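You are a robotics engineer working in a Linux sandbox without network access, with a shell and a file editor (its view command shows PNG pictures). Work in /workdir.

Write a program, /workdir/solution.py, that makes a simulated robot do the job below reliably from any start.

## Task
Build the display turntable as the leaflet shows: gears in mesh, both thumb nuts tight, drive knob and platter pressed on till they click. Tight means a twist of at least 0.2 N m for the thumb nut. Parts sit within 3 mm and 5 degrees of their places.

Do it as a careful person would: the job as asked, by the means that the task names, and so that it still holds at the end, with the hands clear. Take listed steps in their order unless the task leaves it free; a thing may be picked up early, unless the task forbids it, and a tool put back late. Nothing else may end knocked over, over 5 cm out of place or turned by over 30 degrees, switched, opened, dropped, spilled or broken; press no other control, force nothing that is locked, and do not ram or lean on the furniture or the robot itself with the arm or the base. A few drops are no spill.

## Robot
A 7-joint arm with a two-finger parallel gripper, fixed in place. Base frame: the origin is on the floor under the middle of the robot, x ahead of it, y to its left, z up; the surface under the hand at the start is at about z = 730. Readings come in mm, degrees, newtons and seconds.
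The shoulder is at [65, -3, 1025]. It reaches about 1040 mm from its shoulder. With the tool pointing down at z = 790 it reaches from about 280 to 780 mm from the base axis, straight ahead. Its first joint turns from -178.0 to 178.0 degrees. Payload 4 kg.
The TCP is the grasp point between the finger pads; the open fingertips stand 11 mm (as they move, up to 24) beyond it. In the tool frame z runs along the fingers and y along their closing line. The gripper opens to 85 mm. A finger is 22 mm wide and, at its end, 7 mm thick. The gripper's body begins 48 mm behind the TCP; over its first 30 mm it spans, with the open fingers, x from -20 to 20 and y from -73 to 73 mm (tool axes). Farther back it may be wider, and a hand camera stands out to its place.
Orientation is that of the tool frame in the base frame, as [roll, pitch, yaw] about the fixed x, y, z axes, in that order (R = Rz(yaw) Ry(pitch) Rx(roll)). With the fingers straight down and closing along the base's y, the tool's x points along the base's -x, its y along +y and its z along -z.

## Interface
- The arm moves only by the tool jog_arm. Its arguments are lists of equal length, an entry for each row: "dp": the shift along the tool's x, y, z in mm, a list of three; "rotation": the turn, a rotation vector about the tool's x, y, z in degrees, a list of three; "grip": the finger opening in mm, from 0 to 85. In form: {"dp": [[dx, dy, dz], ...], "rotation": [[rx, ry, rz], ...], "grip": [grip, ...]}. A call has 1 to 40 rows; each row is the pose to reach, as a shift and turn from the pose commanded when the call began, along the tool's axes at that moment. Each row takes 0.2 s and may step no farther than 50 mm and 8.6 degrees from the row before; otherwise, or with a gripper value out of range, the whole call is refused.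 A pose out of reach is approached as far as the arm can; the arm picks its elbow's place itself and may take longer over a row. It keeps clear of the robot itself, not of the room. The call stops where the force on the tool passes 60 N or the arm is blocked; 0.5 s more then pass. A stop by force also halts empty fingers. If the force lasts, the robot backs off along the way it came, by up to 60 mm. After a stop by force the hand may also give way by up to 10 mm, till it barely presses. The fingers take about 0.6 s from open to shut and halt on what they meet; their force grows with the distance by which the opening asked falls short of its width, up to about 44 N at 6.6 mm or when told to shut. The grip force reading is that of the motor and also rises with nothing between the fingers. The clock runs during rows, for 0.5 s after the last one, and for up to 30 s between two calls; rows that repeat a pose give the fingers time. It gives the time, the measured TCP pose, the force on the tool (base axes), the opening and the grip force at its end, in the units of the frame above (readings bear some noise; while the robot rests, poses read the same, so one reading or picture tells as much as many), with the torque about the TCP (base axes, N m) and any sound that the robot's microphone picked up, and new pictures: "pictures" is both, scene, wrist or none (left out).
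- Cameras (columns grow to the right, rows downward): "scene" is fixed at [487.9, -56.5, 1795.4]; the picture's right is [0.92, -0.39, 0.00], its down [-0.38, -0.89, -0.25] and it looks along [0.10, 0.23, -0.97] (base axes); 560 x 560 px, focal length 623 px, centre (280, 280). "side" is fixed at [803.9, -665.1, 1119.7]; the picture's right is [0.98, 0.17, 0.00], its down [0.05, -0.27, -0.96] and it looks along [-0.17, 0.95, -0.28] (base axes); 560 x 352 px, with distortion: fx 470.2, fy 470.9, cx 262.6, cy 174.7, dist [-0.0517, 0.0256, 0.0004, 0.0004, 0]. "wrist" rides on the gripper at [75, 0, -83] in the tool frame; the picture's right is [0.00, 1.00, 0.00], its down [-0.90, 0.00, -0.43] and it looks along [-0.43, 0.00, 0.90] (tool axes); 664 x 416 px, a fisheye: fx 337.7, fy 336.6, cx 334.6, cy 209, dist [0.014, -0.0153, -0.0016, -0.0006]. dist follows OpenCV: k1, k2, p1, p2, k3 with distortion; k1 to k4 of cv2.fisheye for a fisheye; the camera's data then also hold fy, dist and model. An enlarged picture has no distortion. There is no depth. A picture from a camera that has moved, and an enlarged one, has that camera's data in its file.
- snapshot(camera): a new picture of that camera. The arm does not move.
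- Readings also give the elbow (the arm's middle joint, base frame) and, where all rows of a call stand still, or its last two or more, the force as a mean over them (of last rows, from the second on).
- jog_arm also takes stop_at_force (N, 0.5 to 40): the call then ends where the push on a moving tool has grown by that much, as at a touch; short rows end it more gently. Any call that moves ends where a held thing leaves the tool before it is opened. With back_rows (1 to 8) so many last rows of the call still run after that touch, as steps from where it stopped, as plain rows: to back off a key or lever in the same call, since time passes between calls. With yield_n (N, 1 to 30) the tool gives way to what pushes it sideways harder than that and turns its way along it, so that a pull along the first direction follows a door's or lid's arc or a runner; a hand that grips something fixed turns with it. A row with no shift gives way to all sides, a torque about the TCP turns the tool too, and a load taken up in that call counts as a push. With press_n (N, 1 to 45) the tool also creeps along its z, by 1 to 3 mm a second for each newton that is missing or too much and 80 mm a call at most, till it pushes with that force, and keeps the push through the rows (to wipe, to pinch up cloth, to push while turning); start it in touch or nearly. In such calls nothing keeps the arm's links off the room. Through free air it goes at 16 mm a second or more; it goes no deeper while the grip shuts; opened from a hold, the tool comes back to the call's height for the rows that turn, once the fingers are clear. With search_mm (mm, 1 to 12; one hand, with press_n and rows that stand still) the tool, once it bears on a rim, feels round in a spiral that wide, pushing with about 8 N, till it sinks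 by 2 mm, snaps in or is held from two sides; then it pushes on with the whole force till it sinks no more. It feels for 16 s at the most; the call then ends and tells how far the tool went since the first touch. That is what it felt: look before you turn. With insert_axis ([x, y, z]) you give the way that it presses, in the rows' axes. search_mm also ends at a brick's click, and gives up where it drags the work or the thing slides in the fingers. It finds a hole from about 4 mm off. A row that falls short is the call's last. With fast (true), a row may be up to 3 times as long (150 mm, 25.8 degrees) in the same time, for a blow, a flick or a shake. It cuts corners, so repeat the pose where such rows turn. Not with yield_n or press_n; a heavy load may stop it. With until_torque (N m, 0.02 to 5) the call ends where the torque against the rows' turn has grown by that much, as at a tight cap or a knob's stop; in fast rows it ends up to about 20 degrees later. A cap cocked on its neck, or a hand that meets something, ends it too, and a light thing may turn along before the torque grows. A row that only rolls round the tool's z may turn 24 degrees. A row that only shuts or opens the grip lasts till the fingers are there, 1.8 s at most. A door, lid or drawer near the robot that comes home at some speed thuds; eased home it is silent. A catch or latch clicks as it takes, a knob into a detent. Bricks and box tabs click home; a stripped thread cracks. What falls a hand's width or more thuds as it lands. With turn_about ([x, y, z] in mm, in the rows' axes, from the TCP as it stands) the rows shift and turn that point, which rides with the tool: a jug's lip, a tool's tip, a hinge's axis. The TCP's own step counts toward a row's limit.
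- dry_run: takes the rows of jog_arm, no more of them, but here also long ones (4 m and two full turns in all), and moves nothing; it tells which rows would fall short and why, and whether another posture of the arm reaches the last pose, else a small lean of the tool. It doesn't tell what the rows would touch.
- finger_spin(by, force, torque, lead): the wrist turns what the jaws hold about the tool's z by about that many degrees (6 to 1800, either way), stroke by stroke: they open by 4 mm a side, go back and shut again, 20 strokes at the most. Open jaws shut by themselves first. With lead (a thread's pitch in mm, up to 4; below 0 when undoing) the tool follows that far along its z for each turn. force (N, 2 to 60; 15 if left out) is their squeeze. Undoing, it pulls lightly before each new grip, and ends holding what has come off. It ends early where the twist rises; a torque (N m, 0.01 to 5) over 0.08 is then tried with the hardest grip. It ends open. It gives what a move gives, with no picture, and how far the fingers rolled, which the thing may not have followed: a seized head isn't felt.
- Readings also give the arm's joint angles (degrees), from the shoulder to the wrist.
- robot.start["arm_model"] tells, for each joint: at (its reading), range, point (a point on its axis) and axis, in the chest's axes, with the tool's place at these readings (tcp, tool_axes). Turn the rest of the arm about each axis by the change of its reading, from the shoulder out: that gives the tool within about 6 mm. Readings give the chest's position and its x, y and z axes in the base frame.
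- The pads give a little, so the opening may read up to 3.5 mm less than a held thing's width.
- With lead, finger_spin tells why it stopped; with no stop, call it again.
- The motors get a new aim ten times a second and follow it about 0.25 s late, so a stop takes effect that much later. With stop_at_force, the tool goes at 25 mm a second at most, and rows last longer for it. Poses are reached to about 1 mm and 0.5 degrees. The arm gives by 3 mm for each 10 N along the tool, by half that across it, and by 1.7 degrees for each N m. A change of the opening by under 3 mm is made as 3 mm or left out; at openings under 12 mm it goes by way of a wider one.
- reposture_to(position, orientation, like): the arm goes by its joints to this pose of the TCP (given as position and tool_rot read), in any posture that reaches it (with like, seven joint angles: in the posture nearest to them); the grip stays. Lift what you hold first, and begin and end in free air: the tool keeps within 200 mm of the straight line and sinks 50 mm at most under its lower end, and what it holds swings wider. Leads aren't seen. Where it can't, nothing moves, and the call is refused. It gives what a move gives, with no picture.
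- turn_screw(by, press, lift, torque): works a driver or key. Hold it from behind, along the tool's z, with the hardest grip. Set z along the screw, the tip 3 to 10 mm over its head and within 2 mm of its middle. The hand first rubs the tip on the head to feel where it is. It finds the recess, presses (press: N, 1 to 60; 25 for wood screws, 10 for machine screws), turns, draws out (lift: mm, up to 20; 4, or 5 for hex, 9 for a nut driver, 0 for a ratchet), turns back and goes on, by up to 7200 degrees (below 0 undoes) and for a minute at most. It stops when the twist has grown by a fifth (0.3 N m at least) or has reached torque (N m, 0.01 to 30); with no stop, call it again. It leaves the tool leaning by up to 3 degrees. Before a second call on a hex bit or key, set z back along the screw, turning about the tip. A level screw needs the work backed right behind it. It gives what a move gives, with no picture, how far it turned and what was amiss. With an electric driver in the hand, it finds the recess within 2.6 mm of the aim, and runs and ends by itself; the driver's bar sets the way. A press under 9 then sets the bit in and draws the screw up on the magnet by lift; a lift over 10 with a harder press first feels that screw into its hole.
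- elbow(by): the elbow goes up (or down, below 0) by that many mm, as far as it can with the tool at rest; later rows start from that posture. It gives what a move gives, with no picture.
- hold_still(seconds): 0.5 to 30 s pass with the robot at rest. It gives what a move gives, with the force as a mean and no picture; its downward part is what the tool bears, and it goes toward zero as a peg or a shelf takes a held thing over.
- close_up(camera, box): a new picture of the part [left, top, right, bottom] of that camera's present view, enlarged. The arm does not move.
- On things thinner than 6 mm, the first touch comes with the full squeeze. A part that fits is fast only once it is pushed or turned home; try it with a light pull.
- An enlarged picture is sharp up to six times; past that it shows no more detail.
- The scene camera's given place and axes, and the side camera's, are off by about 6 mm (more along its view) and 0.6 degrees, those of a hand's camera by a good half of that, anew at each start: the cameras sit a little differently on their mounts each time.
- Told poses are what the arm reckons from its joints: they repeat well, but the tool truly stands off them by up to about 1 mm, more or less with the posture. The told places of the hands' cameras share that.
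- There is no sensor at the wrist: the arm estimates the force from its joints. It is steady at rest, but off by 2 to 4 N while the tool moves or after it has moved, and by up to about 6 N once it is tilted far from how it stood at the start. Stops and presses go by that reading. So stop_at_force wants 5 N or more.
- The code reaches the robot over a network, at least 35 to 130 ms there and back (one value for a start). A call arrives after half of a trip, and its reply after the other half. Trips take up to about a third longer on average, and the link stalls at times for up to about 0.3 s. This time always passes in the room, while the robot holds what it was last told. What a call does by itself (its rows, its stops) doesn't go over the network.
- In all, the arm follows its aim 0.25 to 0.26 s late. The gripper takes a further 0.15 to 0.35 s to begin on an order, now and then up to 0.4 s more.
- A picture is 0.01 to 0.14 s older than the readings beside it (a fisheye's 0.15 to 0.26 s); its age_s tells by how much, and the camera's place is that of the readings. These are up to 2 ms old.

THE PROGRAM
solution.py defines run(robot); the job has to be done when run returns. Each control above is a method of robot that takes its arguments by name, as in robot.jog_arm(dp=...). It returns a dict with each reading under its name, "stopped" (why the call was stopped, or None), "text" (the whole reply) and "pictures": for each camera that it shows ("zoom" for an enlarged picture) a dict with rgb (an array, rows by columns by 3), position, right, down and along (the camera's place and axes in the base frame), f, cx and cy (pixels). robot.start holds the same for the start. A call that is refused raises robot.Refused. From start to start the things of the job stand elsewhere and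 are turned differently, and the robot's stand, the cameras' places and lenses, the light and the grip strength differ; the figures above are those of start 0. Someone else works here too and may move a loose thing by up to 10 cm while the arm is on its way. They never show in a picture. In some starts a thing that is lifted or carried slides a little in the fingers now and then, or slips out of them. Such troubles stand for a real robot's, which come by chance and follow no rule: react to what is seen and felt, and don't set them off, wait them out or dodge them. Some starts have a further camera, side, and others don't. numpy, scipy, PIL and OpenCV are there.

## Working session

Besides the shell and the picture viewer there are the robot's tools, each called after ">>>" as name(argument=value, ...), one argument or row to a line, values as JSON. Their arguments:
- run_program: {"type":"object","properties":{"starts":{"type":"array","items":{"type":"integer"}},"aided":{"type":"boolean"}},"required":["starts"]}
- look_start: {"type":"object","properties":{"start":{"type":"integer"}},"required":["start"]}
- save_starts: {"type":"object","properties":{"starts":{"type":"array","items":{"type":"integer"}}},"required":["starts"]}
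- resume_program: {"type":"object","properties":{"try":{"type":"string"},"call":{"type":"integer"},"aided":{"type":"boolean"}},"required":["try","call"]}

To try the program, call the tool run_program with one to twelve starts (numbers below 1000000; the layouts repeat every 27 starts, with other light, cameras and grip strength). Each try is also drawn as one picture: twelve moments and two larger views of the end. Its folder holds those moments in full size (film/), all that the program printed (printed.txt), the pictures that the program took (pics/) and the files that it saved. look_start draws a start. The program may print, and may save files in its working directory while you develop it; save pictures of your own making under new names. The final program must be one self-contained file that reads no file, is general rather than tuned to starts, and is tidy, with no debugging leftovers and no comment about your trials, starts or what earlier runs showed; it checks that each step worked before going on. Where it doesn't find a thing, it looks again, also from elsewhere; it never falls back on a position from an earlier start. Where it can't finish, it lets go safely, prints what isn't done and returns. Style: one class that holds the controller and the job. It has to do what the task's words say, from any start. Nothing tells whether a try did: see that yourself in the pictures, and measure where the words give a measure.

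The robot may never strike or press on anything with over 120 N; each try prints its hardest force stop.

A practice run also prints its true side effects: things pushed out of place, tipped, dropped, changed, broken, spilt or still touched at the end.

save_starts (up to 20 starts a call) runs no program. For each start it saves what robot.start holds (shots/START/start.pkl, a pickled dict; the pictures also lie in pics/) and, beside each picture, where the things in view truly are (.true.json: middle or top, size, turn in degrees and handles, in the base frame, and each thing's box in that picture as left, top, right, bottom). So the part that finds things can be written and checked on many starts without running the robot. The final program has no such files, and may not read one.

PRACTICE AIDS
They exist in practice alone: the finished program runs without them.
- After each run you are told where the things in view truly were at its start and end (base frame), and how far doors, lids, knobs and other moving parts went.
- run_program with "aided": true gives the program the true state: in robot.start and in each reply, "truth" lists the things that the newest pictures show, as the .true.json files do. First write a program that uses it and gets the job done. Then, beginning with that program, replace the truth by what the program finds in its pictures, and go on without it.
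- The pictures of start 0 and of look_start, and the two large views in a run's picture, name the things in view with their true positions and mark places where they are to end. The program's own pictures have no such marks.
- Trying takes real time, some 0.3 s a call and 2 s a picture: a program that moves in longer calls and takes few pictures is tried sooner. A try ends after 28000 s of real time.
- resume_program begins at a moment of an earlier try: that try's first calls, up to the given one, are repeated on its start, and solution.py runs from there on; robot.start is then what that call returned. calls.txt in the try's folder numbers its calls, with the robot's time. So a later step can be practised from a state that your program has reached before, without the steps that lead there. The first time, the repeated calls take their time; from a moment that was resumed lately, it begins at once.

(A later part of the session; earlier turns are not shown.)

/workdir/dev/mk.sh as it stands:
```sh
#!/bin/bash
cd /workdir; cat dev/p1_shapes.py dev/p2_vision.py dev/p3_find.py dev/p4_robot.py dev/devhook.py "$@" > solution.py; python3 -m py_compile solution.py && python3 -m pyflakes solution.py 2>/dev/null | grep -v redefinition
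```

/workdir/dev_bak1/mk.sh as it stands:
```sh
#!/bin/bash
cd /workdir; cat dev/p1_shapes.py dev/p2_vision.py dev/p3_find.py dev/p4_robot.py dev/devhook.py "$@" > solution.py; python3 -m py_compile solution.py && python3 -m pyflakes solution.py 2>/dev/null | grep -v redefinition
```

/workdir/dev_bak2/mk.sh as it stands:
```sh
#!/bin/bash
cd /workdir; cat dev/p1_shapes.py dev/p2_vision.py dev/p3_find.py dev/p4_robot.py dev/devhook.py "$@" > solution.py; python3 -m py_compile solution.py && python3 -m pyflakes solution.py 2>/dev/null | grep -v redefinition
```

```bash
cd /workdir && sed -n 1,400p dev/p4_robot.py
```

```text
# ---------------------------------------------------------------- the robot and the job

FLY_HEIGHT = 78.0
ATTEMPTS = 7
NUT_TWIST, LEAST_NUT_TWIST = 0.4, 0.25
MOST_PUSH = 42.0
SURVEY_PLACES = ((-230, -120), (230, -120), (-290, 90), (290, 90), (0, -180))
SURVEY_VIEWS = ((270, 0), (220, 70), (320, -70))


class TurntableBuilder:
    """Drives the robot, keeps track of where things are and builds the turntable.

    Whatever goes wrong in a step raises RuntimeError; the step then starts over from what is seen.
    """

    def __init__(self, robot):
        self.robot = robot
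        self.clicked = False
        self.read(robot.start)
        self.aim = self.tool.copy()
        self.grip = 85.0
        self.lenses = dict(robot.start['pictures'])
        self.corrections = {'wrist': np.eye(4), 'scene': np.eye(4)}
        model = robot.start['arm_model']
        shoulder, elbow, wrist = (np.array(model['point'][i]) for i in (1, 3, 5))
        self.shoulder = np.array([*model['point'][0][:2], shoulder[2]]) + robot.start['chest position']
        self.upper_arm, self.forearm = norm(elbow - shoulder), norm(wrist - elbow)
        self.hand_length = norm(wrist - model['tcp'])
        self.mat = self.leaflet = self.base = self.held = None
        self.loose = []
        self.lost_at = {}
        self.fitted = []
        self.done = []

    # ------------------------------------------------------------ moving

    def read(self, reply):
        self.reply = reply
        self.tool = frame(reply['position'])
        self.tool[:3, :3] = Rotation.from_euler('xyz', reply['tool_rot'], degrees=True).as_matrix()
        self.clicked |= bool(re.search(r'heard:.*(snap|click)', reply.get('text') or ''))
        return reply

    def jog(self, poses, grip=None, **options):
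        """Runs the tool through the poses, a row each; tells whether it got through unstopped."""
        self.grip = self.grip if grip is None else float(np.clip(grip, 0, 85))
        through = True
        for first in range(0, len(poses), 40):
            rows = [inverse(self.aim) @ pose for pose in poses[first:first + 40]]
            reply = self.read(self.robot.jog_arm(
                dp=[row[:3, 3].tolist() for row in rows], rotation=[rotation_of(row).tolist() for row in rows],
                grip=[self.grip] * len(rows), **options))
            through = not reply['stopped'] and 'out of reach' not in reply['text']
            self.aim = self.aim @ rows[-1] if through else self.tool.copy()
            if not through:
                break
        if self.held is not None and self.reply['opening'] < SHAPES[self.held.kind].width - 6:
            kind, self.held, self.grip = self.held.kind, None, 85.0
            self.lost_at[kind] = self.tool[:3, 3]
            raise RuntimeError(f'the {kind} has slipped out of the fingers')
        return through

    def bearing(self, point):
        return heading(point - self.shoulder)

    def roll_of(self, pose):
        """The hand's yaw against the arm's plane, which is about the last joint's angle."""
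        return wrap(yaw_and_lean(pose)[0] - self.bearing(pose[:3, 3]))

    def path(self, start, goals, step=35.0, unwind=False):
        """Poses along straight legs; with unwind the hand turns the way round that its last joint allows."""
        joints = self.reply['joint angles']
        roll = joints[6] + joints[4] * np.cos(np.radians(joints[5]))
        roll += wrap(self.roll_of(start) - roll)
        state = np.r_[start[:3, 3], self.bearing(start[:3, 3]) + roll, yaw_and_lean(start)[1]]
        poses = []
        for goal in goals:
            end = np.r_[goal[:3, 3], self.bearing(goal[:3, 3]) + self.roll_of(goal), yaw_and_lean(goal)[1]]
            change = end - state
            if not unwind:
                change[3] = wrap(change[3])
            count = int(np.ceil(max(norm(change[:3]) / step, (abs(change[3]) + norm(change[4:])) / 7, 0.5)))
            for share in np.arange(1, count + 1) / count:
                between = state + change * share
                poses.append(hand_pose(between[:3], between[3], between[4:]))
            state = state + change
        return poses

    def line_to(self, goal, step=20.0, rest=2, **options):
        return self.jog(self.path(self.aim, [goal], step) + [goal] * rest, **options)

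    def feel_to(self, goal, step):
        """Goes towards the goal till it meets something; tells whether it got there."""
        return self.line_to(goal, step, stop_at_force=9)

        self.jog([self.aim] * 3, grip=opening)

    def reach_to(self, pose):
        """The vector from the shoulder to the wrist when the tool is at the pose."""
        return carry(pose, (0, 0, -self.hand_length)) - self.shoulder

    def reachable(self, pose, spare=8.0):
        """Tells whether the arm, with its elbow up, gets the tool to the pose within its joints' ranges."""
        reach = self.reach_to(pose)
        span = norm(reach)
        if not 235 < span < self.upper_arm + self.forearm - spare or abs(self.roll_of(pose)) > 155:
            return False
        dip = np.arccos((span ** 2 + self.forearm ** 2 - self.upper_arm ** 2) / (2 * span * self.forearm))
        forearm = Rotation.from_euler('ZY', [np.arctan2(reach[1], reach[0]), np.arccos(reach[2] / span) + dip])
        twist, bend, roll = (forearm.inv() * Rotation.from_matrix(pose[:3, :3])).as_euler('ZYZ', degrees=True)
        return bend < 112 and abs(wrap(roll + 180 * (abs(twist) < 90))) < 160

    def obstacles(self, but=None):
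        """The shapes and poses of all that stands about, but for a loose part or the base."""
        found = [(SHAPES[thing.kind], thing.pose) for thing in self.loose if thing is not but]
        if self.base is not None and but is not self.base:
            found.append((assembly(self.fitted), self.base))
        if self.leaflet is not None:
            found += [(LEAFLET_SOLIDS, self.leaflet @ frame(rotation=(-LEAFLET_LEAN, 0, 0))), (ROOM, self.mat)]
        return found

    def balls(self, opening, cargo=True):
        """The hand and what it holds as balls (x, y, z, radius) in the tool frame."""
        if self.held is None or not cargo:
            return hand_balls(opening)
        hull = SHAPES[self.held.kind].hull
        points = carry(self.held.pose, np.vstack([hull, hull[::2] * (0.5, 0.5, 1)]))
        return np.vstack([hand_balls(opening), np.c_[points, np.ones(len(points))]])

    def clearance(self, poses, opening, but=None, cargo=True, ground=True):
        """The least gap between the obstacles and the hand and forearm at these poses."""
        balls = self.balls(opening, cargo)
        wrists = np.array([carry(pose, (0, 0, -self.hand_length)) for pose in poses])
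        points = np.vstack([carry(pose, balls[:, :3]) for pose in poses]
                           + [wrists + unit(self.shoulder - wrists) * (1, 1, 0) * along for along in (70, 140, 210)])
        radii = np.r_[np.tile(balls[:, 3], len(poses)), np.full(3 * len(poses), 50.0)]
        gaps = [distance_to(body, pose, points) - radii for body, pose in self.obstacles(but)]
        if ground:
            gaps.append((points[:, 2] - radii - self.mat[2, 3])[radii > 8])
        return min(gap.min() for gap in gaps)

    def aloft(self, pose):
        """The pose, raised if need be so that hand and cargo pass over all that stands on the mat."""
        balls = self.balls(self.grip)
        bottom = (carry(pose, balls[:, :3])[:, 2] - balls[:, 3]).min()
        height = max(FLY_HEIGHT, assembly(self.fitted).height + 12)
        return shifted(pose, UP * max(0.0, self.mat[2, 3] + height - bottom))

    def route(self, start, end, opening):
        """The poses of the freest way between two poses aloft."""
        best = None
        for back, up in ((0, 0), (0, 40), (60, 0), (60, 40), (120, 20), (180, 40), (240, 60)):
            for shares in ((0, 1), (1, 0), (1, 1)) if back else ((1, 1),):
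                detour = [shifted(pose, UP * up - self.mat[:3, 1] * back * share)
                          for pose, share in zip((start, end), shares)]
                poses = self.path(start, detour + [end] if back or up else [end], 18 if self.held else 35, True)
                spans = norm([self.reach_to(pose) for pose in poses], axis=1)
                merit = min(self.clearance(poses, opening), 14) - 0.01 * (back + up)
                merit -= 30 * (spans.max() > self.upper_arm + self.forearm - 2 or spans.min() < 228)
                if best is None or merit > best[0]:
                    best = merit, poses
            if best[0] > 11:
                break
        if best[0] < 0:
            raise RuntimeError('there is no free way for the hand')
        return best[1]

    def travel(self, goal, grip=None):
        """Takes the hand up, across by a free route and down to the goal."""
        if abs(self.reply['joint angles'][2]) > 35:
            self.read(self.robot.elbow(by=300))
            self.aim = self.tool.copy()
        opening = max(self.reply['opening'], self.grip if grip is None else grip)
        start, end = self.aloft(self.aim), self.aloft(goal)
        rise = self.path(self.aim, [start], 15) if start[2, 3] > self.aim[2, 3] + 0.1 else []
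        sink = self.path(end, [goal], 20) if end[2, 3] > goal[2, 3] + 0.1 else []
        if not self.jog(rise + self.route(start, end, opening) + sink + [goal] * 3, grip):
            raise RuntimeError('the arm has not got where it was sent')
        error = inverse(self.aim) @ self.tool
        if norm(error[:3, 3]) > 0.7 or norm(rotation_of(error)) > 0.4:
            self.aim = self.tool.copy()

    def stand_aside(self, bearing):
        """Swings the hand, high and close to the robot, round to the bearing."""
        now, roll = self.bearing(self.aim[:3, 3]), np.clip(self.roll_of(self.aim), -120, 120)
        bearings = np.linspace(now, bearing, 2 + int(abs(bearing - now) / 20))
        goals = [hand_pose(self.shoulder + level(each) * 380 + UP * 20, each + roll) for each in bearings]
        self.jog(self.path(self.aim, goals, unwind=True) + goals[-1:] * 2)

    # ------------------------------------------------------------ looking

    def view_of(self, picture, camera, but):
        """The picture with all that may hide things in it."""
        view = make_view(picture, self.corrections[camera])
        view.screens = self.obstacles(but) + [(hand_shape(self.reply['opening']), self.tool)]
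        if self.held is not None and but is not self.held:
            view.screens.append((SHAPES[self.held.kind], self.tool @ self.held.pose))
        return view

    def snapshot(self, camera='wrist', but=None):
        return self.view_of(self.robot.snapshot(camera=camera)['pictures'][camera], camera, but)

    def close_up(self, point, radius, camera='wrist', but=None):
        """An enlarged view of what lies within the radius of the point."""
        wide = make_view(self.lenses[camera], self.corrections[camera])
        if camera == 'wrist':
            wide.pose = self.tool @ CAMERA_POSE @ self.corrections[camera]
        size = np.array(wide.rgb.shape[1::-1])
        half = max(radius * pixels_per_mm(wide, point), size[0] / 12)
        centre = np.clip(project(wide, point), 20, size - 20)
        box = np.r_[np.maximum(centre - half, 0), np.minimum(centre + half, size)]
        reply = self.robot.close_up(camera=camera, box=[int(edge) for edge in box])
        return self.view_of(reply['pictures']['zoom'], camera, but)

    def go_and_face(self, point, distance, yaw, lean=(0, 0, 0)):
        """Puts the wrist camera at that distance from the point, as near as it can to that attitude.

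        Tells whether there was a place for it.
        """
        bearing = self.bearing(point)
        options = sorted((abs(tilt) + abs(twist) / 2, tilt, twist)
                         for tilt in range(-20, 61, 10) for twist in (0, -25, 25, -50, 50))
        for _, tilt, twist in options:
            pose = hand_pose((0, 0, 0), yaw + twist, lean + lean_towards(bearing, tilt))
            pose = shifted(pose, point - carry(pose @ CAMERA_POSE, (0, -0.22 * distance, 0.975 * distance)))
            if self.reachable(pose) and self.clearance([pose], 85) > 25:
                self.travel(pose)
                return True
        return False

    def find_bench(self):
        """Finds the mat, the leaflet and the base with the scene camera, moving the arm out of its way."""
        camera = self.lenses['scene']
        sight = np.array(camera['along'])
        ahead = self.bearing(camera['position'] + sight * (BENCH_TOP - camera['position'][2]) / sight[2])
        side = 1 if self.bearing(self.tool[:3, 3]) > ahead else -1
        for aside in (None, 60 * side, -60 * side):
            if aside is not None:
                self.stand_aside(ahead + aside)
            view = self.snapshot('scene')
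            self.mat = find_mat(view, BENCH_TOP + MAT_THICKNESS)
            if self.mat is None:
                continue
            leaflet = find_leaflet(view, self.mat @ frame((0, 40, 0)), 90)
            self.note('bench', self.mat, leaflet)
            if leaflet.support > 0.4:
                self.leaflet = leaflet.pose
                if self.find_base('scene', self.mat, MAT_HALF):
                    return
                self.leaflet = None
        raise RuntimeError('the mat, the leaflet and the base are not to be seen')

    def find_base(self, camera, ground, half):
        """Looks for the base within half (x, y) of the ground pose; tells whether it is there."""
        body = assembly(self.fitted)
        slack = (5, 5, 10 if camera == 'scene' else 0, 0, 0, 1)
        for _, pose in spot(self.snapshot(camera, self.base), body, ground, half)[:5]:
            view = self.close_up(carry(pose, UP * 20), 150, camera, self.base)
            seen = max((fit(view, body, pose @ upright((0, 0, 0), yaw), slack, (4, 3, 2, 1.5, 1, 0.6))
                        for yaw in (0, 180)), key=lambda seen: seen.support)
            self.note('find base', camera, seen)
            if seen.support > (0.5 if self.fitted else 0.6):
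                self.base = upright((*seen.pose[:2, 3], ground[2, 3]), heading(seen.pose[:3, 0]))
                return True
        return False

    def facing(self):
        """The heading square to the base that points away from the robot."""
        bearing = self.bearing(self.base[:3, 3])
        return bearing + wrap(heading(self.base[:3, 1]) - bearing, 180)

    def calibrate(self):
        """Measures the wrist camera's error and the base's pose from views of the base."""
        body, guess, sightings = assembly([]), self.base, []
        for turn, tilt in ((0, 0), (0, 25), (60, 25), (100, 0), (0, -25), (-60, -25), (-100, 0)):
            middle = carry(self.base, UP * 20)
            if not self.go_and_face(middle, 240, self.facing() + turn, lean_towards(self.bearing(middle) + 90, tilt)):
                continue
            view = self.close_up(middle, 150, but=self.base)
            poses = [self.base @ upright((0, 0, z), yaw) for z in range(-18, 19, 6)
                     for yaw in ((0,) if sightings else (0, -1.2, 1.2))]
            pose = snap(view, body, poses, 16 if sightings else 36, step=1.0)[0]
            seen = fit(view, body, pose, (5, 5, 10, 0.3, 0.3, 1), (4, 3, 2, 1.5, 1, 0.6, 0.5))
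            self.note('calibration view', turn, tilt, seen)
            if seen.support > 0.75:
                self.base = upright((*seen.pose[:2, 3], guess[2, 3]), heading(seen.pose[:3, 0]))
                sightings.append((view, seen))
        if len(sightings) < 5:
            raise RuntimeError('the wrist camera has had too few views of the base')
        correction, base, error = solve_camera(sightings, self.base)
        self.note('calibrated', correction, rotation_of(correction), base, error)
        if error > 0.5:
            raise RuntimeError('the views of the base disagree')
        self.corrections['wrist'], self.base = correction, base
        self.mat, self.leaflet = (shifted(pose, base[:3, 3] - guess[:3, 3]) for pose in (self.mat, self.leaflet))

    def measure_leaflet(self):
        """Measures the leaflet with the wrist camera, so that the hand can work close beside it."""
        foot = self.leaflet[:3, 3]
        if self.go_and_face(foot, 300, heading(self.leaflet[:3, 1]), lean_towards(self.bearing(foot), 20)):
            view = self.snapshot()
            view.screens = view.screens[-1:]
            seen = find_leaflet(view, self.leaflet, 24)
            self.note('leaflet', seen)
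            if seen.support > 0.4:
                self.leaflet = seen.pose

    def measure_base(self, step):
        """Measures the base about the step's place; gives that view."""
        body = assembly(self.fitted)
        whole = step.kind == 'bridge bar'
        view = self.close_up(carry(self.base, (step.x, 0, 25)), 140 if whole else 75, but=self.base)
        seen = fit(view, body, snap(view, body, [self.base], 3)[0], (3, 3, 0, 0, 0, 1 if whole else 0.05))
        self.note('base', seen)
        if seen.support > 0.45:
            self.base = seen.pose
            view.screens.append((body, self.base))
            return view
        for turn in (0, 70, -70):
            if (self.go_and_face(self.base[:3, 3], 300, self.facing() + turn)
                    and self.find_base('wrist', self.base, (130, 130))):
                raise RuntimeError('the base has been moved')
        raise RuntimeError('the base is not to be seen')

    def measure_part(self, kind, poses, span, but=None):
        """Measures a part in a close-up; gives its pose, or None if it is not within span of the poses.

        A gear's pose has a tooth on its x axis.
        """
        body = SHAPES[kind]
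        view = self.close_up(carry(poses[0], UP * body.height / 2), body.radius + body.height / 3 + span + 6, but=but)
        seen = best_fit(view, body, poses, span)
        self.note('part', kind, seen, colour_share(view, body, seen.pose), likeness(view, body, seen))
        if likeness(view, body, seen) < 0.66:
            return None
        if body.teeth and tilt_of(seen.pose) < 45:
            phase = tooth_phase(view, body, seen.pose)[0]
            return seen.pose @ upright((0, 0, 0), wrap(phase - heading(seen.pose[:3, 0]), 360 / body.teeth))
        return seen.pose

    def measure_held(self):
        """Measures how the part sits in the fingers."""
        body = SHAPES[self.held.kind]
        pose = self.tool @ self.held.pose
        if body.lines:
            view = self.close_up(carry(self.tool, (35, 0, 22)), 85)
        else:
            view = self.close_up(carry(pose, UP * body.height / 2), body.radius + body.height / 3 + 14)
        view.screens = [(hand_shape(body.width), self.tool)]
        seen = best_fit(view, body, [shifted(pose, -UP * slide) for slide in (0, 3, 6, 9)], 2, self.tool[:3, :2].T)
        self.note('held', self.held.kind, seen, inverse(self.tool) @ seen.pose, self.held.pose)
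        if seen.support < 0.55:
            raise RuntimeError(f'the {self.held.kind} is not to be made out in the fingers')
        self.held.pose = inverse(self.tool) @ seen.pose

    def missing(self, kind):
        """How many parts of the kind are neither built in, nor in the hand, nor known to lie somewhere."""
        return sum(step.kind == kind for step in STEPS) - sum(
            thing is not None and thing.kind == kind for thing in self.fitted + self.loose + [self.held])

    def is_vacant(self, body, pose):
        """Tells whether nothing known stands where the part is thought to be."""
        inner = carry(pose, 0.6 * body.hull + 0.4 * body.hull.mean(axis=0))
        return min(distance_to(*obstacle, inner).min() for obstacle in self.obstacles()) > 0.5

    def note_parts(self, view, kind, ground, half, fallen):
        """Notes each new part of the kind that the view shows on the ground and that a close-up bears out."""
        body = SHAPES[kind]
        places = (pose for _, pose in spot(view, body, ground, half, fallen)
                  if colour_share(view, body, pose) > 0.4 and self.is_vacant(body, pose))
        for rank, pose in enumerate(islice(places, 4)):
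            seen = best_fit(view, body, resting_poses(body, pose, self.mat), 5)
            if likeness(view, body, seen) < (0.35 if self.missing(kind) and (body.teeth or fallen) and not rank else 0.55):
                continue
            self.note('candidate', kind, seen, likeness(view, body, seen))
            poses = [seen.pose] + resting_poses(body, seen.pose, self.mat)
            pose = self.measure_part(kind, poses + [flipped(body, seen.pose)] * (180 in body.topples), 4)
            if pose is None or not self.is_vacant(body, pose):
                continue
            if not self.missing(kind):
                self.forget(min((thing for thing in self.loose if thing.kind == kind),
                                key=lambda thing: norm(thing.pose[:3, 3] - pose[:3, 3])))
            self.loose.append(SimpleNamespace(kind=kind, pose=pose))
            if not self.missing(kind):
                return

    def look_around(self, centre, half, kinds, dropped=None):
        """Looks for parts of these kinds within half of the centre; a dropped one may lie anyhow, also on the base."""
        view = self.snapshot()
        grounds = [(upright((*centre[:2], self.mat[2, 3]), heading(self.mat[:3, 0])), (half, half))]
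        for kind in kinds:
            self.note_parts(view, kind, *grounds[0], False)
        if norm((centre - self.base[:3, 3])[:2]) < 250:
            heights = [PLATE_TOP] + [SHELVES[step.kind] for step in self.fitted if step.kind in SHELVES]
            grounds += [(self.base @ frame(UP * z), (125, 55)) for z in heights]
        for ground, fallen in product(grounds, (False, True)) if dropped else ():
            if self.missing(dropped) and (SHAPES[dropped].topples or not fallen):
                self.note_parts(view, dropped, *ground, fallen)
```

```bash
cd /workdir && sed -n 400,800p dev/p4_robot.py
```

```text
                self.note_parts(view, dropped, *ground, fallen)

    def forget(self, thing):
        self.loose = [other for other in self.loose if other is not thing]

    def survey(self, places, views, dropped=None):
        """Looks at one place after another till no part is missing, or none of the dropped kind."""
        for distance, turn in views:
            for place in sorted(places, key=lambda place: norm(place - self.tool[:3, 3])):
                kinds = [kind for kind in SHAPES if self.missing(kind)]
                if not kinds or dropped and dropped not in kinds:
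                    return
                if self.go_and_face(place, distance, self.bearing(place) + turn):
                    self.look_around(place, 220, [kind for kind in kinds if kind != dropped], dropped)

    def mat_places(self):
        return [carry(self.mat, (x, y, 0)) for x, y in SURVEY_PLACES]

    def search(self, kind):
        """Looks for a missing part from several sides: where it went missing, then all over the mat."""
        if kind in self.lost_at:
            self.survey([np.r_[self.lost_at.pop(kind)[:2], self.mat[2, 3]]], SURVEY_VIEWS, kind)
        self.survey(self.mat_places() + [self.base[:3, 3]], SURVEY_VIEWS, kind)

    # ------------------------------------------------------------ picking up and putting down

    def grasp_pose(self, body, pose, tool):
        """The tool, so turned, placed where its pads cover the most of the part's band; None if they cannot."""
        tip, gap, axis = finger_reach(body.width), body.width / 2 + 8, pose[:3, 2]
        band = carry(pose, np.outer(np.linspace(*body.band, 25), UP))
        offsets = np.array(list(product(np.arange(-14.0, 14.5), [0], tip + np.arange(-20, 6, 0.25))))
        origins = band[12] - carry(tool, offsets)
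        corners = carry(tool, list(product((-11, 11), (-gap, gap), (tip, tip - 35))))
        free = origins[:, 2] + corners[:, 2].min() > max(self.mat[2, 3], lowest(body, pose)) + 1.5
        if body.radius > body.width / 2 or tool[:3, 2] @ axis < 0:
            free &= (origins - band[0]) @ axis + (corners @ axis).min() > 1.7
        on_pad = offsets[:, None] + carry(inverse(tool), band - band[12])
        cover = ((np.abs(on_pad[..., 0]) < 10) & (on_pad[..., 2] < tip)).mean(axis=1) * free
        best = np.argmax(cover - 0.002 * norm(offsets - (0, 0, tip - 10), axis=1))
        return shifted(tool, origins[best]) if cover[best] * np.ptp(body.band) > 4 else None

    def grasp_options(self, thing):
        """The ways to take the part: its pose, and the hand's yaw and its lean towards that yaw."""
        body, pose, bearing = SHAPES[thing.kind], thing.pose, self.bearing(thing.pose[:3, 3])
        if body.lines:
            return product([pose], heading(pose[:3, 0]) + np.array([0, 180]), [0])
        if tilt_of(pose) < 25:
            return [*product([pose], bearing + np.arange(-135, 136, 15), [0]),
                    *product([pose], bearing + np.arange(-60, 61, 15), range(8, 73, 4))]
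        yaws = bearing + np.arange(-150, 151, 30) if tilt_of(pose) > 155 else heading(pose[:3, 2]) + np.array([0, 180])
        return product([pose] + [flipped(body, pose)] * (thing.kind == 'spacer'), yaws, range(-45, 66, 5))

    def plan_grasp(self, thing, keep=None):
        """The best free grasp: along the part's axis if there is one, else as near to that as can be."""
        body, bearing, options, best = SHAPES[thing.kind], self.bearing(thing.pose[:3, 3]), [], None
        for pose, yaw, tilt in self.grasp_options(thing):
            tool = hand_pose((0, 0, 0), yaw, lean_towards(yaw, tilt))
            if abs(pose[2, 2]) > 0.9:
                tool = frame(rotation=swing(UP, pose[:3, 2] * np.sign(pose[2, 2]))) @ tool
            aslant = abs(lean_to_stand(inverse(tool) @ pose))
            cost = aslant / 6 + 4 * (aslant > 1) + abs(wrap(yaw - bearing)) / 60
            if keep is not None:
                cost += (abs(wrap(yaw - keep.yaw)) + abs(tilt - keep.tilt)) / 15
            options.append(SimpleNamespace(cost=cost, pose=pose, yaw=yaw, tilt=tilt, tool=tool))
        for option in sorted(options, key=lambda option: option.cost):
            if best is not None and option.cost > best.cost:
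                break
            grasp, lean = self.grasp_pose(body, option.pose, option.tool), abs(option.tilt)
            if grasp is None:
                continue
            near = shifted(grasp, 32 * (UP if tilt_of(option.pose) < 25 else -grasp[:3, 2]))
            above = shifted(grasp, UP * (80 - lean / 3) - grasp[:3, 2] * lean * 0.7)
            for spare in (16, 9) if self.reachable(grasp) and self.reachable(above) else ():
                gap = self.clearance([grasp, near, above], body.width + spare, but=thing)
                cost = option.cost + 0.3 * max(0, 16 - gap) + 2 * max(0, 6 - gap) + (16 - spare) / 5
                if gap > 1.5 and (best is None or cost < best.cost):
                    best = SimpleNamespace(**{**vars(option), 'cost': cost}, grasp=grasp, near=near, above=above,
                                           opening=body.width + spare, gap=gap)
        if best is None:
            raise RuntimeError(f'there is no free grasp on the {thing.kind}')
        return best

    def approach(self, kind):
        """Takes the hand over a part of the kind and measures it there; gives the part and the grasp."""
        for _ in range(4):
            if self.missing(kind):
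                self.search(kind)
            things = [thing for thing in self.loose if thing.kind == kind]
            if not things:
                break
            thing = min(things, key=lambda thing: norm(thing.pose[:3, 3] - self.shoulder))
            plan = self.plan_grasp(thing)
            self.note('plan', kind, thing.pose, plan.yaw, plan.tilt, plan.gap, plan.opening)
            self.travel(plan.above, plan.opening)
            pose = self.measure_part(kind, [thing.pose] + resting_poses(SHAPES[kind], thing.pose, self.mat), 12, thing)
            if pose is None:
                self.forget(thing)
                self.lost_at[kind] = thing.pose[:3, 3]
            else:
                thing.pose = pose
            self.look_around(thing.pose[:3, 3], 130,
                             [each for each in SHAPES if any(step.kind == each for step in STEPS[len(self.done):])])
            if any(other is thing for other in self.loose):
                return thing, self.plan_grasp(thing, plan)
        raise RuntimeError(f'the {kind} is not to be found')

    def pick(self, kind):
        """Picks up a part of the kind."""
        body = SHAPES[kind]
        thing, plan = self.approach(kind)
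        if norm(rotation_of(inverse(self.aim) @ plan.above)) > 8:
            self.travel(plan.above)
        self.line_to(plan.near, rest=0, grip=plan.opening)
        if not self.feel_to(plan.grasp, 4):
            raise RuntimeError(f'the fingers have met something at the {kind}')
        self.set_grip(0)
        if not -4.5 < self.reply['opening'] - body.width < 2.5:
            self.set_grip(plan.opening)
            raise RuntimeError(f'the fingers have not closed on the {kind}')
        self.held = SimpleNamespace(kind=kind, pose=inverse(self.tool) @ plan.pose)
        self.held.pose[1, 3] = 0
        self.forget(thing)
        lifted = shifted(plan.grasp, UP * 25)
        self.jog(self.path(self.aim, [lifted], 8) + self.path(lifted, [plan.above], 20) + [plan.above] * 2)
        self.measure_held()

    def holding(self, point, yaw):
        """The tool pose that has the held part upright with its foot at the point, turned to yaw."""
        return upright(point, yaw) @ inverse(self.held.pose)

    def part_yaw(self, hand_yaw):
        """The yaw of the held part, upright, when the hand's camera is towards hand_yaw."""
        return hand_yaw - yaw_and_lean(inverse(self.held.pose))[0]

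    def let_go(self, spare=9.0):
        """Takes the load off the held part, opens the fingers and rises clear of it."""
        width = SHAPES[self.held.kind].width
        self.line_to(self.tool, rest=1)
        self.held = None
        self.set_grip(width + spare)
        self.line_to(self.aloft(shifted(self.aim, UP * 30)), 15, rest=0)

    def lowered(self, yaw, tilt):
        """The tool pose, with that yaw and lean, at which the held part touches down about the origin."""
        tool = hand_pose((0, 0, 0), yaw, lean_towards(yaw, tilt))
        hull = carry(tool @ self.held.pose, SHAPES[self.held.kind].hull)
        return shifted(tool, -np.r_[hull[:, :2].mean(axis=0), hull[:, 2].min()])

    def plan_put_down(self):
        """The tool pose that sets the held part on a free place of the mat where it is easy to take anew.

        The part stands there if the hand can lean far enough for that, or nearly; else it lies on its side.
        """
        body, standing, best = SHAPES[self.held.kind], lean_to_stand(self.held.pose), None
        balls = np.array([ball for ball in hand_balls(body.width + 16) if ball[3] > 8])
        for off in (0, 7, 14, 21, 90):
            tilt = standing - np.sign(standing) * off
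            if (carry(self.lowered(0, tilt), balls[:, :3])[:, 2] - balls[:, 3]).min() > 4.5:
                break
        margin = (body.radius, body.width) if body.lines else body.radius + 20
        places = level_grid(self.mat, MAT_HALF - margin, 25.0).reshape(-1, 3)
        costs = np.abs(norm(places - self.shoulder, axis=1) - 690) / 30 + norm(places - self.tool[:3, 3], axis=1) / 60
        for place, cost in zip(places[np.argsort(costs)], np.sort(costs)):
            bearing = self.bearing(place)
            for yaw in heading(self.mat[:3, 0]) + np.array([0, 180]) if body.lines else bearing + np.arange(-135, 136, 45):
                worth = -cost - abs(wrap(yaw - bearing)) / 45
                goal = shifted(self.lowered(yaw, tilt), place)
                toward = heading(-(goal @ self.held.pose)[:3, 2]) if off == 90 else yaw if body.lines else bearing
                again = hand_pose(place + UP * 35, toward, lean_towards(toward, 50 * (off == 90)))
                if (best is None or worth + 25 > best[0]) and all(map(self.reachable, (
                        goal, shifted(goal, UP * 80), again, shifted(again, UP * 90)))):
                    gap = min(self.clearance([goal], body.width + 16, ground=False),
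                              self.clearance([again], body.width + 16, cargo=False, ground=False))
                    if gap > 4 and (best is None or worth + min(gap, 25) > best[0]):
                        best = worth + min(gap, 25), goal
        if best is None:
            raise RuntimeError(f'there is no free place for the {self.held.kind}')
        return best[1]

    def put_down(self):
        goal, kind = self.plan_put_down(), self.held.kind
        self.travel(shifted(goal, UP * 30))
        self.feel_to(shifted(goal, -UP * 2), 2)
        pose = resting_poses(SHAPES[kind], self.tool @ self.held.pose, self.mat)[0]
        self.note('put down', self.tool @ self.held.pose)
        self.let_go(16)
        self.loose.append(SimpleNamespace(kind=kind, pose=pose))

    def fetch(self, kind):
        """Ends with a part of the kind square in the fingers; one that had to be taken aslant is taken anew."""
        for _ in range(5):
            if self.held is not None:
                self.put_down()
            self.pick(kind)
            if tilt_of(frame(rotation=(180, 0, 0)) @ self.held.pose) < 6:
                return
        raise RuntimeError(f'the {kind} does not sit square in the fingers')

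    # ------------------------------------------------------------ building

    def place_of(self, step, z):
        return carry(self.base, (step.x, 0, z))

    def stand_off(self, step, yaw):
        """The tool pose short of the step's place from which the camera sees that place past the held part."""
        body = SHAPES[step.kind]
        over = self.holding(self.place_of(step, max(FLY_HEIGHT, step.mouth + 20)), yaw)
        back = level(self.facing()) * 55 if body.lines else level(yaw_and_lean(over)[0]) * max(55, body.radius + 20)
        return shifted(over, -back)

    def plan_insertion(self, step):
        """The yaw of the held part at which the hand has the most room to set it on and let it go."""
        body = SHAPES[step.kind]
        if body.lines:
            return heading(self.base[:3, 0])
        best = None
        for turn in range(-105, 106, 15):
            yaw = self.part_yaw(self.facing() + turn)
            poses = [self.holding(self.place_of(step, z), yaw) for z in (step.seat, step.mouth + 20)]
            poses.append(self.stand_off(step, yaw))
            if all(self.reachable(pose, 3) for pose in poses):
                merit = min(self.clearance(poses, body.width + 9, cargo=False), 6) - abs(turn) / 40
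                if best is None or merit > best[0]:
                    best = merit, yaw
        if best is None:
            raise RuntimeError(f'the place of the {step.kind} is out of reach')
        return best[1]

    def meshing_yaw(self, step, view, yaw):
        """The yaw nearest to the given one at which the held gear's teeth fall between its neighbour's."""
        teeth = SHAPES[step.kind].teeth
        if not teeth or not self.fitted:
            return yaw
        mate, line = self.fitted[-1], heading(self.base[:3, 0])
        phase, clarity = tooth_phase(view, SHAPES[mate.kind], upright(self.place_of(mate, mate.seat)))
        self.note('mate', phase, clarity)
        meshed = line + 180 / teeth - (phase - line - 180) * SHAPES[mate.kind].teeth / teeth
        return yaw + wrap(meshed - yaw, 360 / teeth) if clarity > 0.3 else yaw

    def set_on(self, step):
        """Lowers the held part onto its pin, post or shaft till it rests there."""
        body, yaw = SHAPES[step.kind], self.plan_insertion(step)
        self.travel(self.stand_off(step, yaw))
        self.measure_held()
        view = self.measure_base(step)
        yaw = heading(self.base[:3, 0]) if body.lines else self.meshing_yaw(step, view, yaw)
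        self.line_to(self.holding(self.place_of(step, max(FLY_HEIGHT - 8, step.mouth + 12)), yaw), rest=0)
        self.line_to(self.holding(self.place_of(step, step.mouth + 6), yaw), 10, rest=3)
        self.measure_held()
        self.note('hover', inverse(self.base) @ self.tool @ self.held.pose)
        self.clicked = False
        z, aside, wobble, jams = step.mouth + 6, np.zeros(3), 0.0, 0
        for nudge in (*circle(1.3, 4), *circle(2.4, 6)):
            self.line_to(self.holding(self.place_of(step, z) + aside, yaw))
            heights = np.r_[np.arange(z, step.rest - 2.5, -0.7 if jams else -1.5)[1:], [step.rest - 2.5] * 3]
            self.jog([self.holding(self.place_of(step, height) + aside + level(70 * row) * wobble, yaw)
                      for row, height in enumerate(heights)], stop_at_force=13 if jams else 9)
            z = carry(inverse(self.base) @ self.tool, self.held.pose[:3, 3])[2]
            self.note('down', inverse(self.base) @ self.tool @ self.held.pose)
            if z < step.rest + 1.8:
                return
            if z > step.mouth - 3:
                aside = nudge
            elif jams == 4:
                break
            else:
                jams, wobble = jams + 1, 0.9
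                yaw += 110 / body.teeth if body.teeth else 0
            z += 3
        raise RuntimeError(f'the {step.kind} does not go on')

    def press_home(self, step):
        """Presses the held part straight down till it clicks."""
        start, idle = self.tool.copy(), self.reply['force'][2]
        for _ in range(20):
            if self.clicked or self.reply['force'][2] - idle > MOST_PUSH - 5:
                break
            drift = (self.tool - start)[:3, 3] * (1, 1, 0)
            self.line_to(shifted(self.aim, -drift - UP * 2.5), 1.5)
        self.line_to(shifted(start, UP * (self.tool - start)[2, 3]), 5)
        if not self.clicked:
            raise RuntimeError(f'the {step.kind} has not clicked')

    def height_in_place(self, step):
        """Looks at the part's place; gives the height of its foot there, or None if it does not sit there.

        A part that lies there amiss is noted as a loose part.
        """
        others = [other for other in self.fitted if other is not step]
        self.fitted = others + [step]
        self.travel(self.aloft(hand_pose(self.place_of(step, 70) - level(self.facing()) * 45, self.facing())))
        self.fitted = others
        heights = {step.seat, step.rest, (step.seat + step.rest) / 2, step.seat + 7, step.mouth}
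        pose = self.measure_part(step.kind, [self.base @ frame((step.x, 0, z)) for z in sorted(heights)], 3)
        if pose is None:
            return None
        x, y, z = carry(inverse(self.base), pose[:3, 3])
        if (np.hypot(x - step.x, y) < 2.5 and z < step.rest + 2.5 and tilt_of(pose) < 5
                and (self.clicked or step.kind not in PUSH_FITS)):
            self.fitted.append(step)
            return z
        self.loose.append(SimpleNamespace(kind=step.kind, pose=pose))
        return None

    def twist_on_nut(self):
        """Grips the nut and turns it on a little; gives the twist that this takes."""
        opening = self.grip
        self.set_grip(0)
        before = self.reply['torque'][2]
        self.jog([self.aim @ upright((0, 0, 0), turn) for turn in (1, 2, 3, 4, 4)])
        during = self.reply['torque'][2]
        self.set_grip(opening)
        return during - (before + self.reply['torque'][2]) / 2

    def tighten(self, step, height):
        """Spins the nut down its post from that height till it is tight."""
        width = SHAPES[step.kind].width

        def around_nut(yaw, lift=0.0):
            return hand_pose(self.place_of(step, max(height, step.seat) + 3.3 + finger_reach(width) + lift), yaw)

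        self.travel(around_nut(self.facing(), 25), width + 10)
        if not self.feel_to(around_nut(self.facing()), 4):
            raise RuntimeError('the fingers have met something at the thumb nut')
        for _ in range(7):
            reply = self.read(self.robot.finger_spin(by=1800, torque=NUT_TWIST, lead=0.8 * THREAD_PITCH))
            self.aim, self.grip = self.tool.copy(), reply['opening']
            height -= reply['fingers rolled'] / 360 * THREAD_PITCH
            if reply['stopped'] or height < step.seat:
                twist = self.twist_on_nut()
                self.note('twist', twist, height)
                if twist > LEAST_NUT_TWIST:
                    return
            self.line_to(around_nut(yaw_and_lean(self.aim)[0]))
        raise RuntimeError('the thumb nut does not get tight')

    def carry_out(self, step):
        """Gets the step's part onto its place and fastens it there."""
        self.clicked = False
        for attempt in range(ATTEMPTS):
            try:
                height = self.height_in_place(step) if attempt and self.held is None else None
                if height is None:
                    self.fetch(step.kind)
                    self.set_on(step)
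                    if step.kind in PUSH_FITS:
                        self.press_home(step)
                    self.lost_at[step.kind] = self.tool[:3, 3]
                    self.let_go()
                    height = self.height_in_place(step)
                if height is not None and step.kind == 'thumb nut':
                    self.tighten(step, height)
                    self.line_to(self.aloft(self.aim), 15, rest=0)
                    height = self.height_in_place(step)
                if height is None or height > step.seat + 2.5:
                    raise RuntimeError(f'the {step.kind} does not sit in its place')
                self.lost_at.pop(step.kind, None)
                self.done.append(step)
                return
            except RuntimeError as trouble:
                print(f'{trouble}; trying again')
                self.note('TROUBLE', trouble)
                self.line_to(self.aloft(self.aim), 10)
        raise RuntimeError(f'giving up on the {step.kind}')

    def withdraw(self):
        """Puts down what the hand still holds and takes the hand clear of everything."""
        if self.held is not None:
            self.put_down()
        if self.mat is not None:
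            self.line_to(self.aloft(self.aim), 15, rest=0)
            self.travel(hand_pose(carry(self.mat, (0, -170, 200)), self.bearing(self.mat[:3, 3])))

    def assemble(self):
        self.find_bench()
        self.calibrate()
        self.measure_leaflet()
        self.survey(self.mat_places(), SURVEY_VIEWS[:1])
        for step in STEPS:
            self.carry_out(step)

    def build(self):
        for stage in (self.assemble, self.withdraw):
            try:
                stage()
            except (RuntimeError, self.robot.Refused) as trouble:
                print(f'Stopped: {trouble}.')
        undone = [step.kind for step in STEPS[len(self.done):]]
        print('Not done: ' + ', '.join(undone) if undone else 'The turntable is built.')


def run(robot):
    TurntableBuilder(robot).build()
```

```bash
cd /workdir && cat dev/devhook.py dev/inject.py dev/lib.py dev/show.py dev/t8.py; ls runs
```

```text
_LOG = open('log.txt', 'w', buffering=1)
def _fmt(x):
    if isinstance(x, SimpleNamespace) and hasattr(x, 'support'):
        return f'<{_fmt(x.pose)} sup {x.support:.2f} n {x.count}>'
    if isinstance(x, np.ndarray) and x.shape == (4, 4):
        z = x[:3, 2] * np.sign(x[2, 2])
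        return f'({x[0,3]:.2f} {x[1,3]:.2f} {x[2,3]:.2f} | yaw {heading(x[:3,0]):.2f} tip {np.degrees(z[0]):.2f} {np.degrees(z[1]):.2f})'
    if isinstance(x, (float, np.floating)): return f'{x:.2f}'
    if isinstance(x, np.ndarray): return str(np.round(x.astype(float), 2 if np.abs(x).max() < 30 else 0).tolist())
    return str(x)
_STD = ('clock','position','tool_rot','force','torque','opening','grasp_force','joint angles','elbow','chest position','chest axes','mean force',"joints allow a turn about the tool's z of",'stops so far','strokes')
class _Spy:
    def __init__(s, robot):
        s._r = robot; s.start = robot.start; s.Refused = robot.Refused; s.n = 0; s.truth = robot.start.get('truth')
    def __getattr__(s, name):
        def call(**kw):
            r = getattr(s._r, name)(**kw); s.n += 1; s.last = r.get('pictures')
            if r.get('truth'): s.truth = r['truth']
            if 'position' in r:
                extra = [l[:70] for l in r['text'].split('\n') if l.split(':')[0] not in _STD]
                opt = {k: (len(v) if k == 'dp' else v[-1] if k == 'grip' else v) for k, v in kw.items() if k != 'rotation'}
                print(f"  #{s.n} {name} {' '.join(f'{k}={_fmt(v)}' for k, v in opt.items())} -> {r['position']} F{r['force']} Tz{r['torque'][2]} w{r['opening']} q{np.round(r['joint angles']).astype(int).tolist()} t{r['clock']}", extra or '', file=_LOG)
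            return r
        return call
def _note(self, *a): print(f'[{self.robot.n}]', *[_fmt(x) for x in a], file=_LOG)
TurntableBuilder.note = _note
def run(robot):
    TurntableBuilder(_Spy(robot)).build()

_set_on = TurntableBuilder.set_on
_dropped = []
DROP = range(11)
SHARE = (0.1, 0.6)
LEAN = (0, 60)
def set_on(self, step):
    i = [s is step for s in STEPS].index(True)
    rng = np.random.default_rng(int(abs(self.base[0, 3]) * 0) + int(self.robot.start['joint angles'][0] * 10) % 1000 * 20 + i)
    if i in DROP and i not in _dropped:
        _dropped.append(i)
        here = self.aim[:3, 3]
        for _ in range(50):
            at = here + (self.place_of(step, 100) - here) * rng.uniform(*SHARE)
            yaw = self.bearing(at) + rng.uniform(-40, 40)
            lean = rng.uniform(*LEAN) * (step.kind not in ('bridge bar', 'platter'))
            if step.kind == 'bridge bar': yaw = yaw_and_lean(self.aim)[0]
            tool = self.aloft(hand_pose((*at[:2], 760), yaw, lean_towards(yaw, lean)))
            if self.reachable(tool) and self.clearance([tool], 85) > 5:
                self.travel(tool)
                self.note('dropped', step.kind, self.tool @ self.held.pose, lean)
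                self.set_grip(SHAPES[step.kind].width + 25)
                self.set_grip(0)
    _set_on(self, step)
TurntableBuilder.set_on = set_on
_measure_part = TurntableBuilder.measure_part
def measure_part(self, kind, poses, span, but=None):
    pose = _measure_part(self, kind, poses, span, but)
    for t in self.robot.truth or []:
        if t['name'] == kind and norm(np.array(t['centre'][:2]) - poses[0][:2, 3]) < 60:
            self.note('   truth', {k: v for k, v in t.items() if k not in ('box', 'name')}, None if pose is None else (np.round(carry(pose, UP * SHAPES[kind].height / 2), 1), round(tilt_of(pose))))
    return pose
TurntableBuilder.measure_part = measure_part
import json,glob,pickle,sys,time
import numpy as np
_src=''.join(open(f'/workdir/dev/{f}').read() for f in ('p1_shapes.py','p2_vision.py','p3_find.py') if glob.glob(f'/workdir/dev/{f}'))
exec(compile(_src,'lib','exec'))
def start(s): return pickle.load(open(f'/workdir/shots/{s}/start.pkl','rb'))
def truth(s):
    T={}
    for f in glob.glob(f'/workdir/shots/{s}/pics/000_*.true.json'):
        for t in json.load(open(f))['things']: T[(t['name'],tuple(t['centre']))]=t
    return list(T.values())
from PIL import Image
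def load(path, corr=np.eye(4)):
    j=json.load(open(path.replace('.png','.json'))); j['rgb']=np.array(Image.open(path).convert('RGB'))
    return make_view(j,corr)
def overlay(v, items, zoom=1):
    im=cv2.resize(v.rgb,None,fx=zoom,fy=zoom,interpolation=cv2.INTER_CUBIC).copy()
    for body,pose in items:
        e=edge_points(v,body,pose)
        for p in e.pixel: cv2.circle(im,tuple(int(round(c*16)) for c in (p+0.5)*zoom-0.5),16,(255,0,255),-1,cv2.LINE_AA,4)
    return im
def sheet(ims,out,cols=3,size=500):
    ims=[cv2.resize(i,(size,int(size*i.shape[0]/i.shape[1])),interpolation=cv2.INTER_AREA) for i in ims]
    h=max(i.shape[0] for i in ims); M=np.zeros((h*((len(ims)+cols-1)//cols),size*cols,3),np.uint8)
    for k,i in enumerate(ims): M[k//cols*h:k//cols*h+i.shape[0],k%cols*size:(k%cols+1)*size]=i
    Image.fromarray(M).save(out)
import sys,re
f=sys.argv[1]; mode=sys.argv[2] if len(sys.argv)>2 else 'brief'
L=open(f'/workdir/runs/{f}/log.txt').read().split('\n')
if mode=='brief':
    for l in L:
        if (not l.startswith(('  #','[')) or re.search(r'\] (TROUBLE|calibrated|twist|put down|down|plan|dropped)|heard|left the tool|out of reach|blocked|passed',l)): print(l[:230])
else:
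    a,b=int(mode),int(sys.argv[3])
    for l in L:
        m=re.match(r'\s*[#\[](\d+)',l)
        if m: n=int(m.group(1))
        if 'n' in dir() and a<=n<=b: print(l[:260])
import sys,re; sys.path.insert(0,'dev')
from lib import *
def corr(run):
    f=f'/workdir/runs/{run}/log.txt'
    import os
    if not os.path.exists(f): f=f'/workdir/runs/{run}/printed.txt'
    m=re.search(r'calibrated \((\S+) (\S+) (\S+) \|.*?\) \[(\S+), (\S+), (\S+)\]',open(f).read()); v=[float(x) for x in m.groups()]
    return frame(v[:3],v[3:])
ims=[]
for run,kind,c in (('016_start8','white gear',(446,517,762)),('016_start9','white gear',(648,239,748)),('016_start10','yellow gear',(478,226,751))):
    body=SHAPES[kind]; n=0
    for f in sorted(glob.glob(f'/workdir/runs/{run}/pics/*_zoom.png'))[-24:]:
        v=load(f,corr(run)); px=project(v,np.array(c,float))
        if (np.abs(px/v.rgb.shape[1::-1]-0.5)>0.15).any() or colour_share(v,body,upright(np.array(c)-UP*body.height/2))<0.3: continue
        n+=1
        if n>3: break
        t=time.time(); guess=upright(np.array(c)-UP*body.height/2+(5,-4,-8))
        poses=tumbled_poses(v,body,guess,16); seen=best_fit(v,body,poses,2)
        print(run,f[-12:],np.round(middle_of(body,seen.pose)-c,1),round(tilt_of(seen.pose)),round(seen.support,2),seen.count,round(likeness(v,body,seen),2),round(time.time()-t,1),[round(tilt_of(p)) for p in poses])
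        ims.append(overlay(v,[(body,seen.pose)]))
sheet(ims,'/tmp/m.png',3,400)
002_start0
003_start0
004_start0
005_start0
006_start0
007_start0
008_start0
009_start0
010_start11
010_start18
010_start2
010_start4
011_start2
012_start0
012_start1
012_start3
012_start4
013_start0
013_start5
014_start0
015_start1
015_start2
015_start3
015_start4
015_start6
015_start7
016_start10
016_start8
016_start9
```

```bash
cd /workdir && dev/mk.sh && wc -l solution.py && tail -5 solution.py
```

```text
(no output)
```

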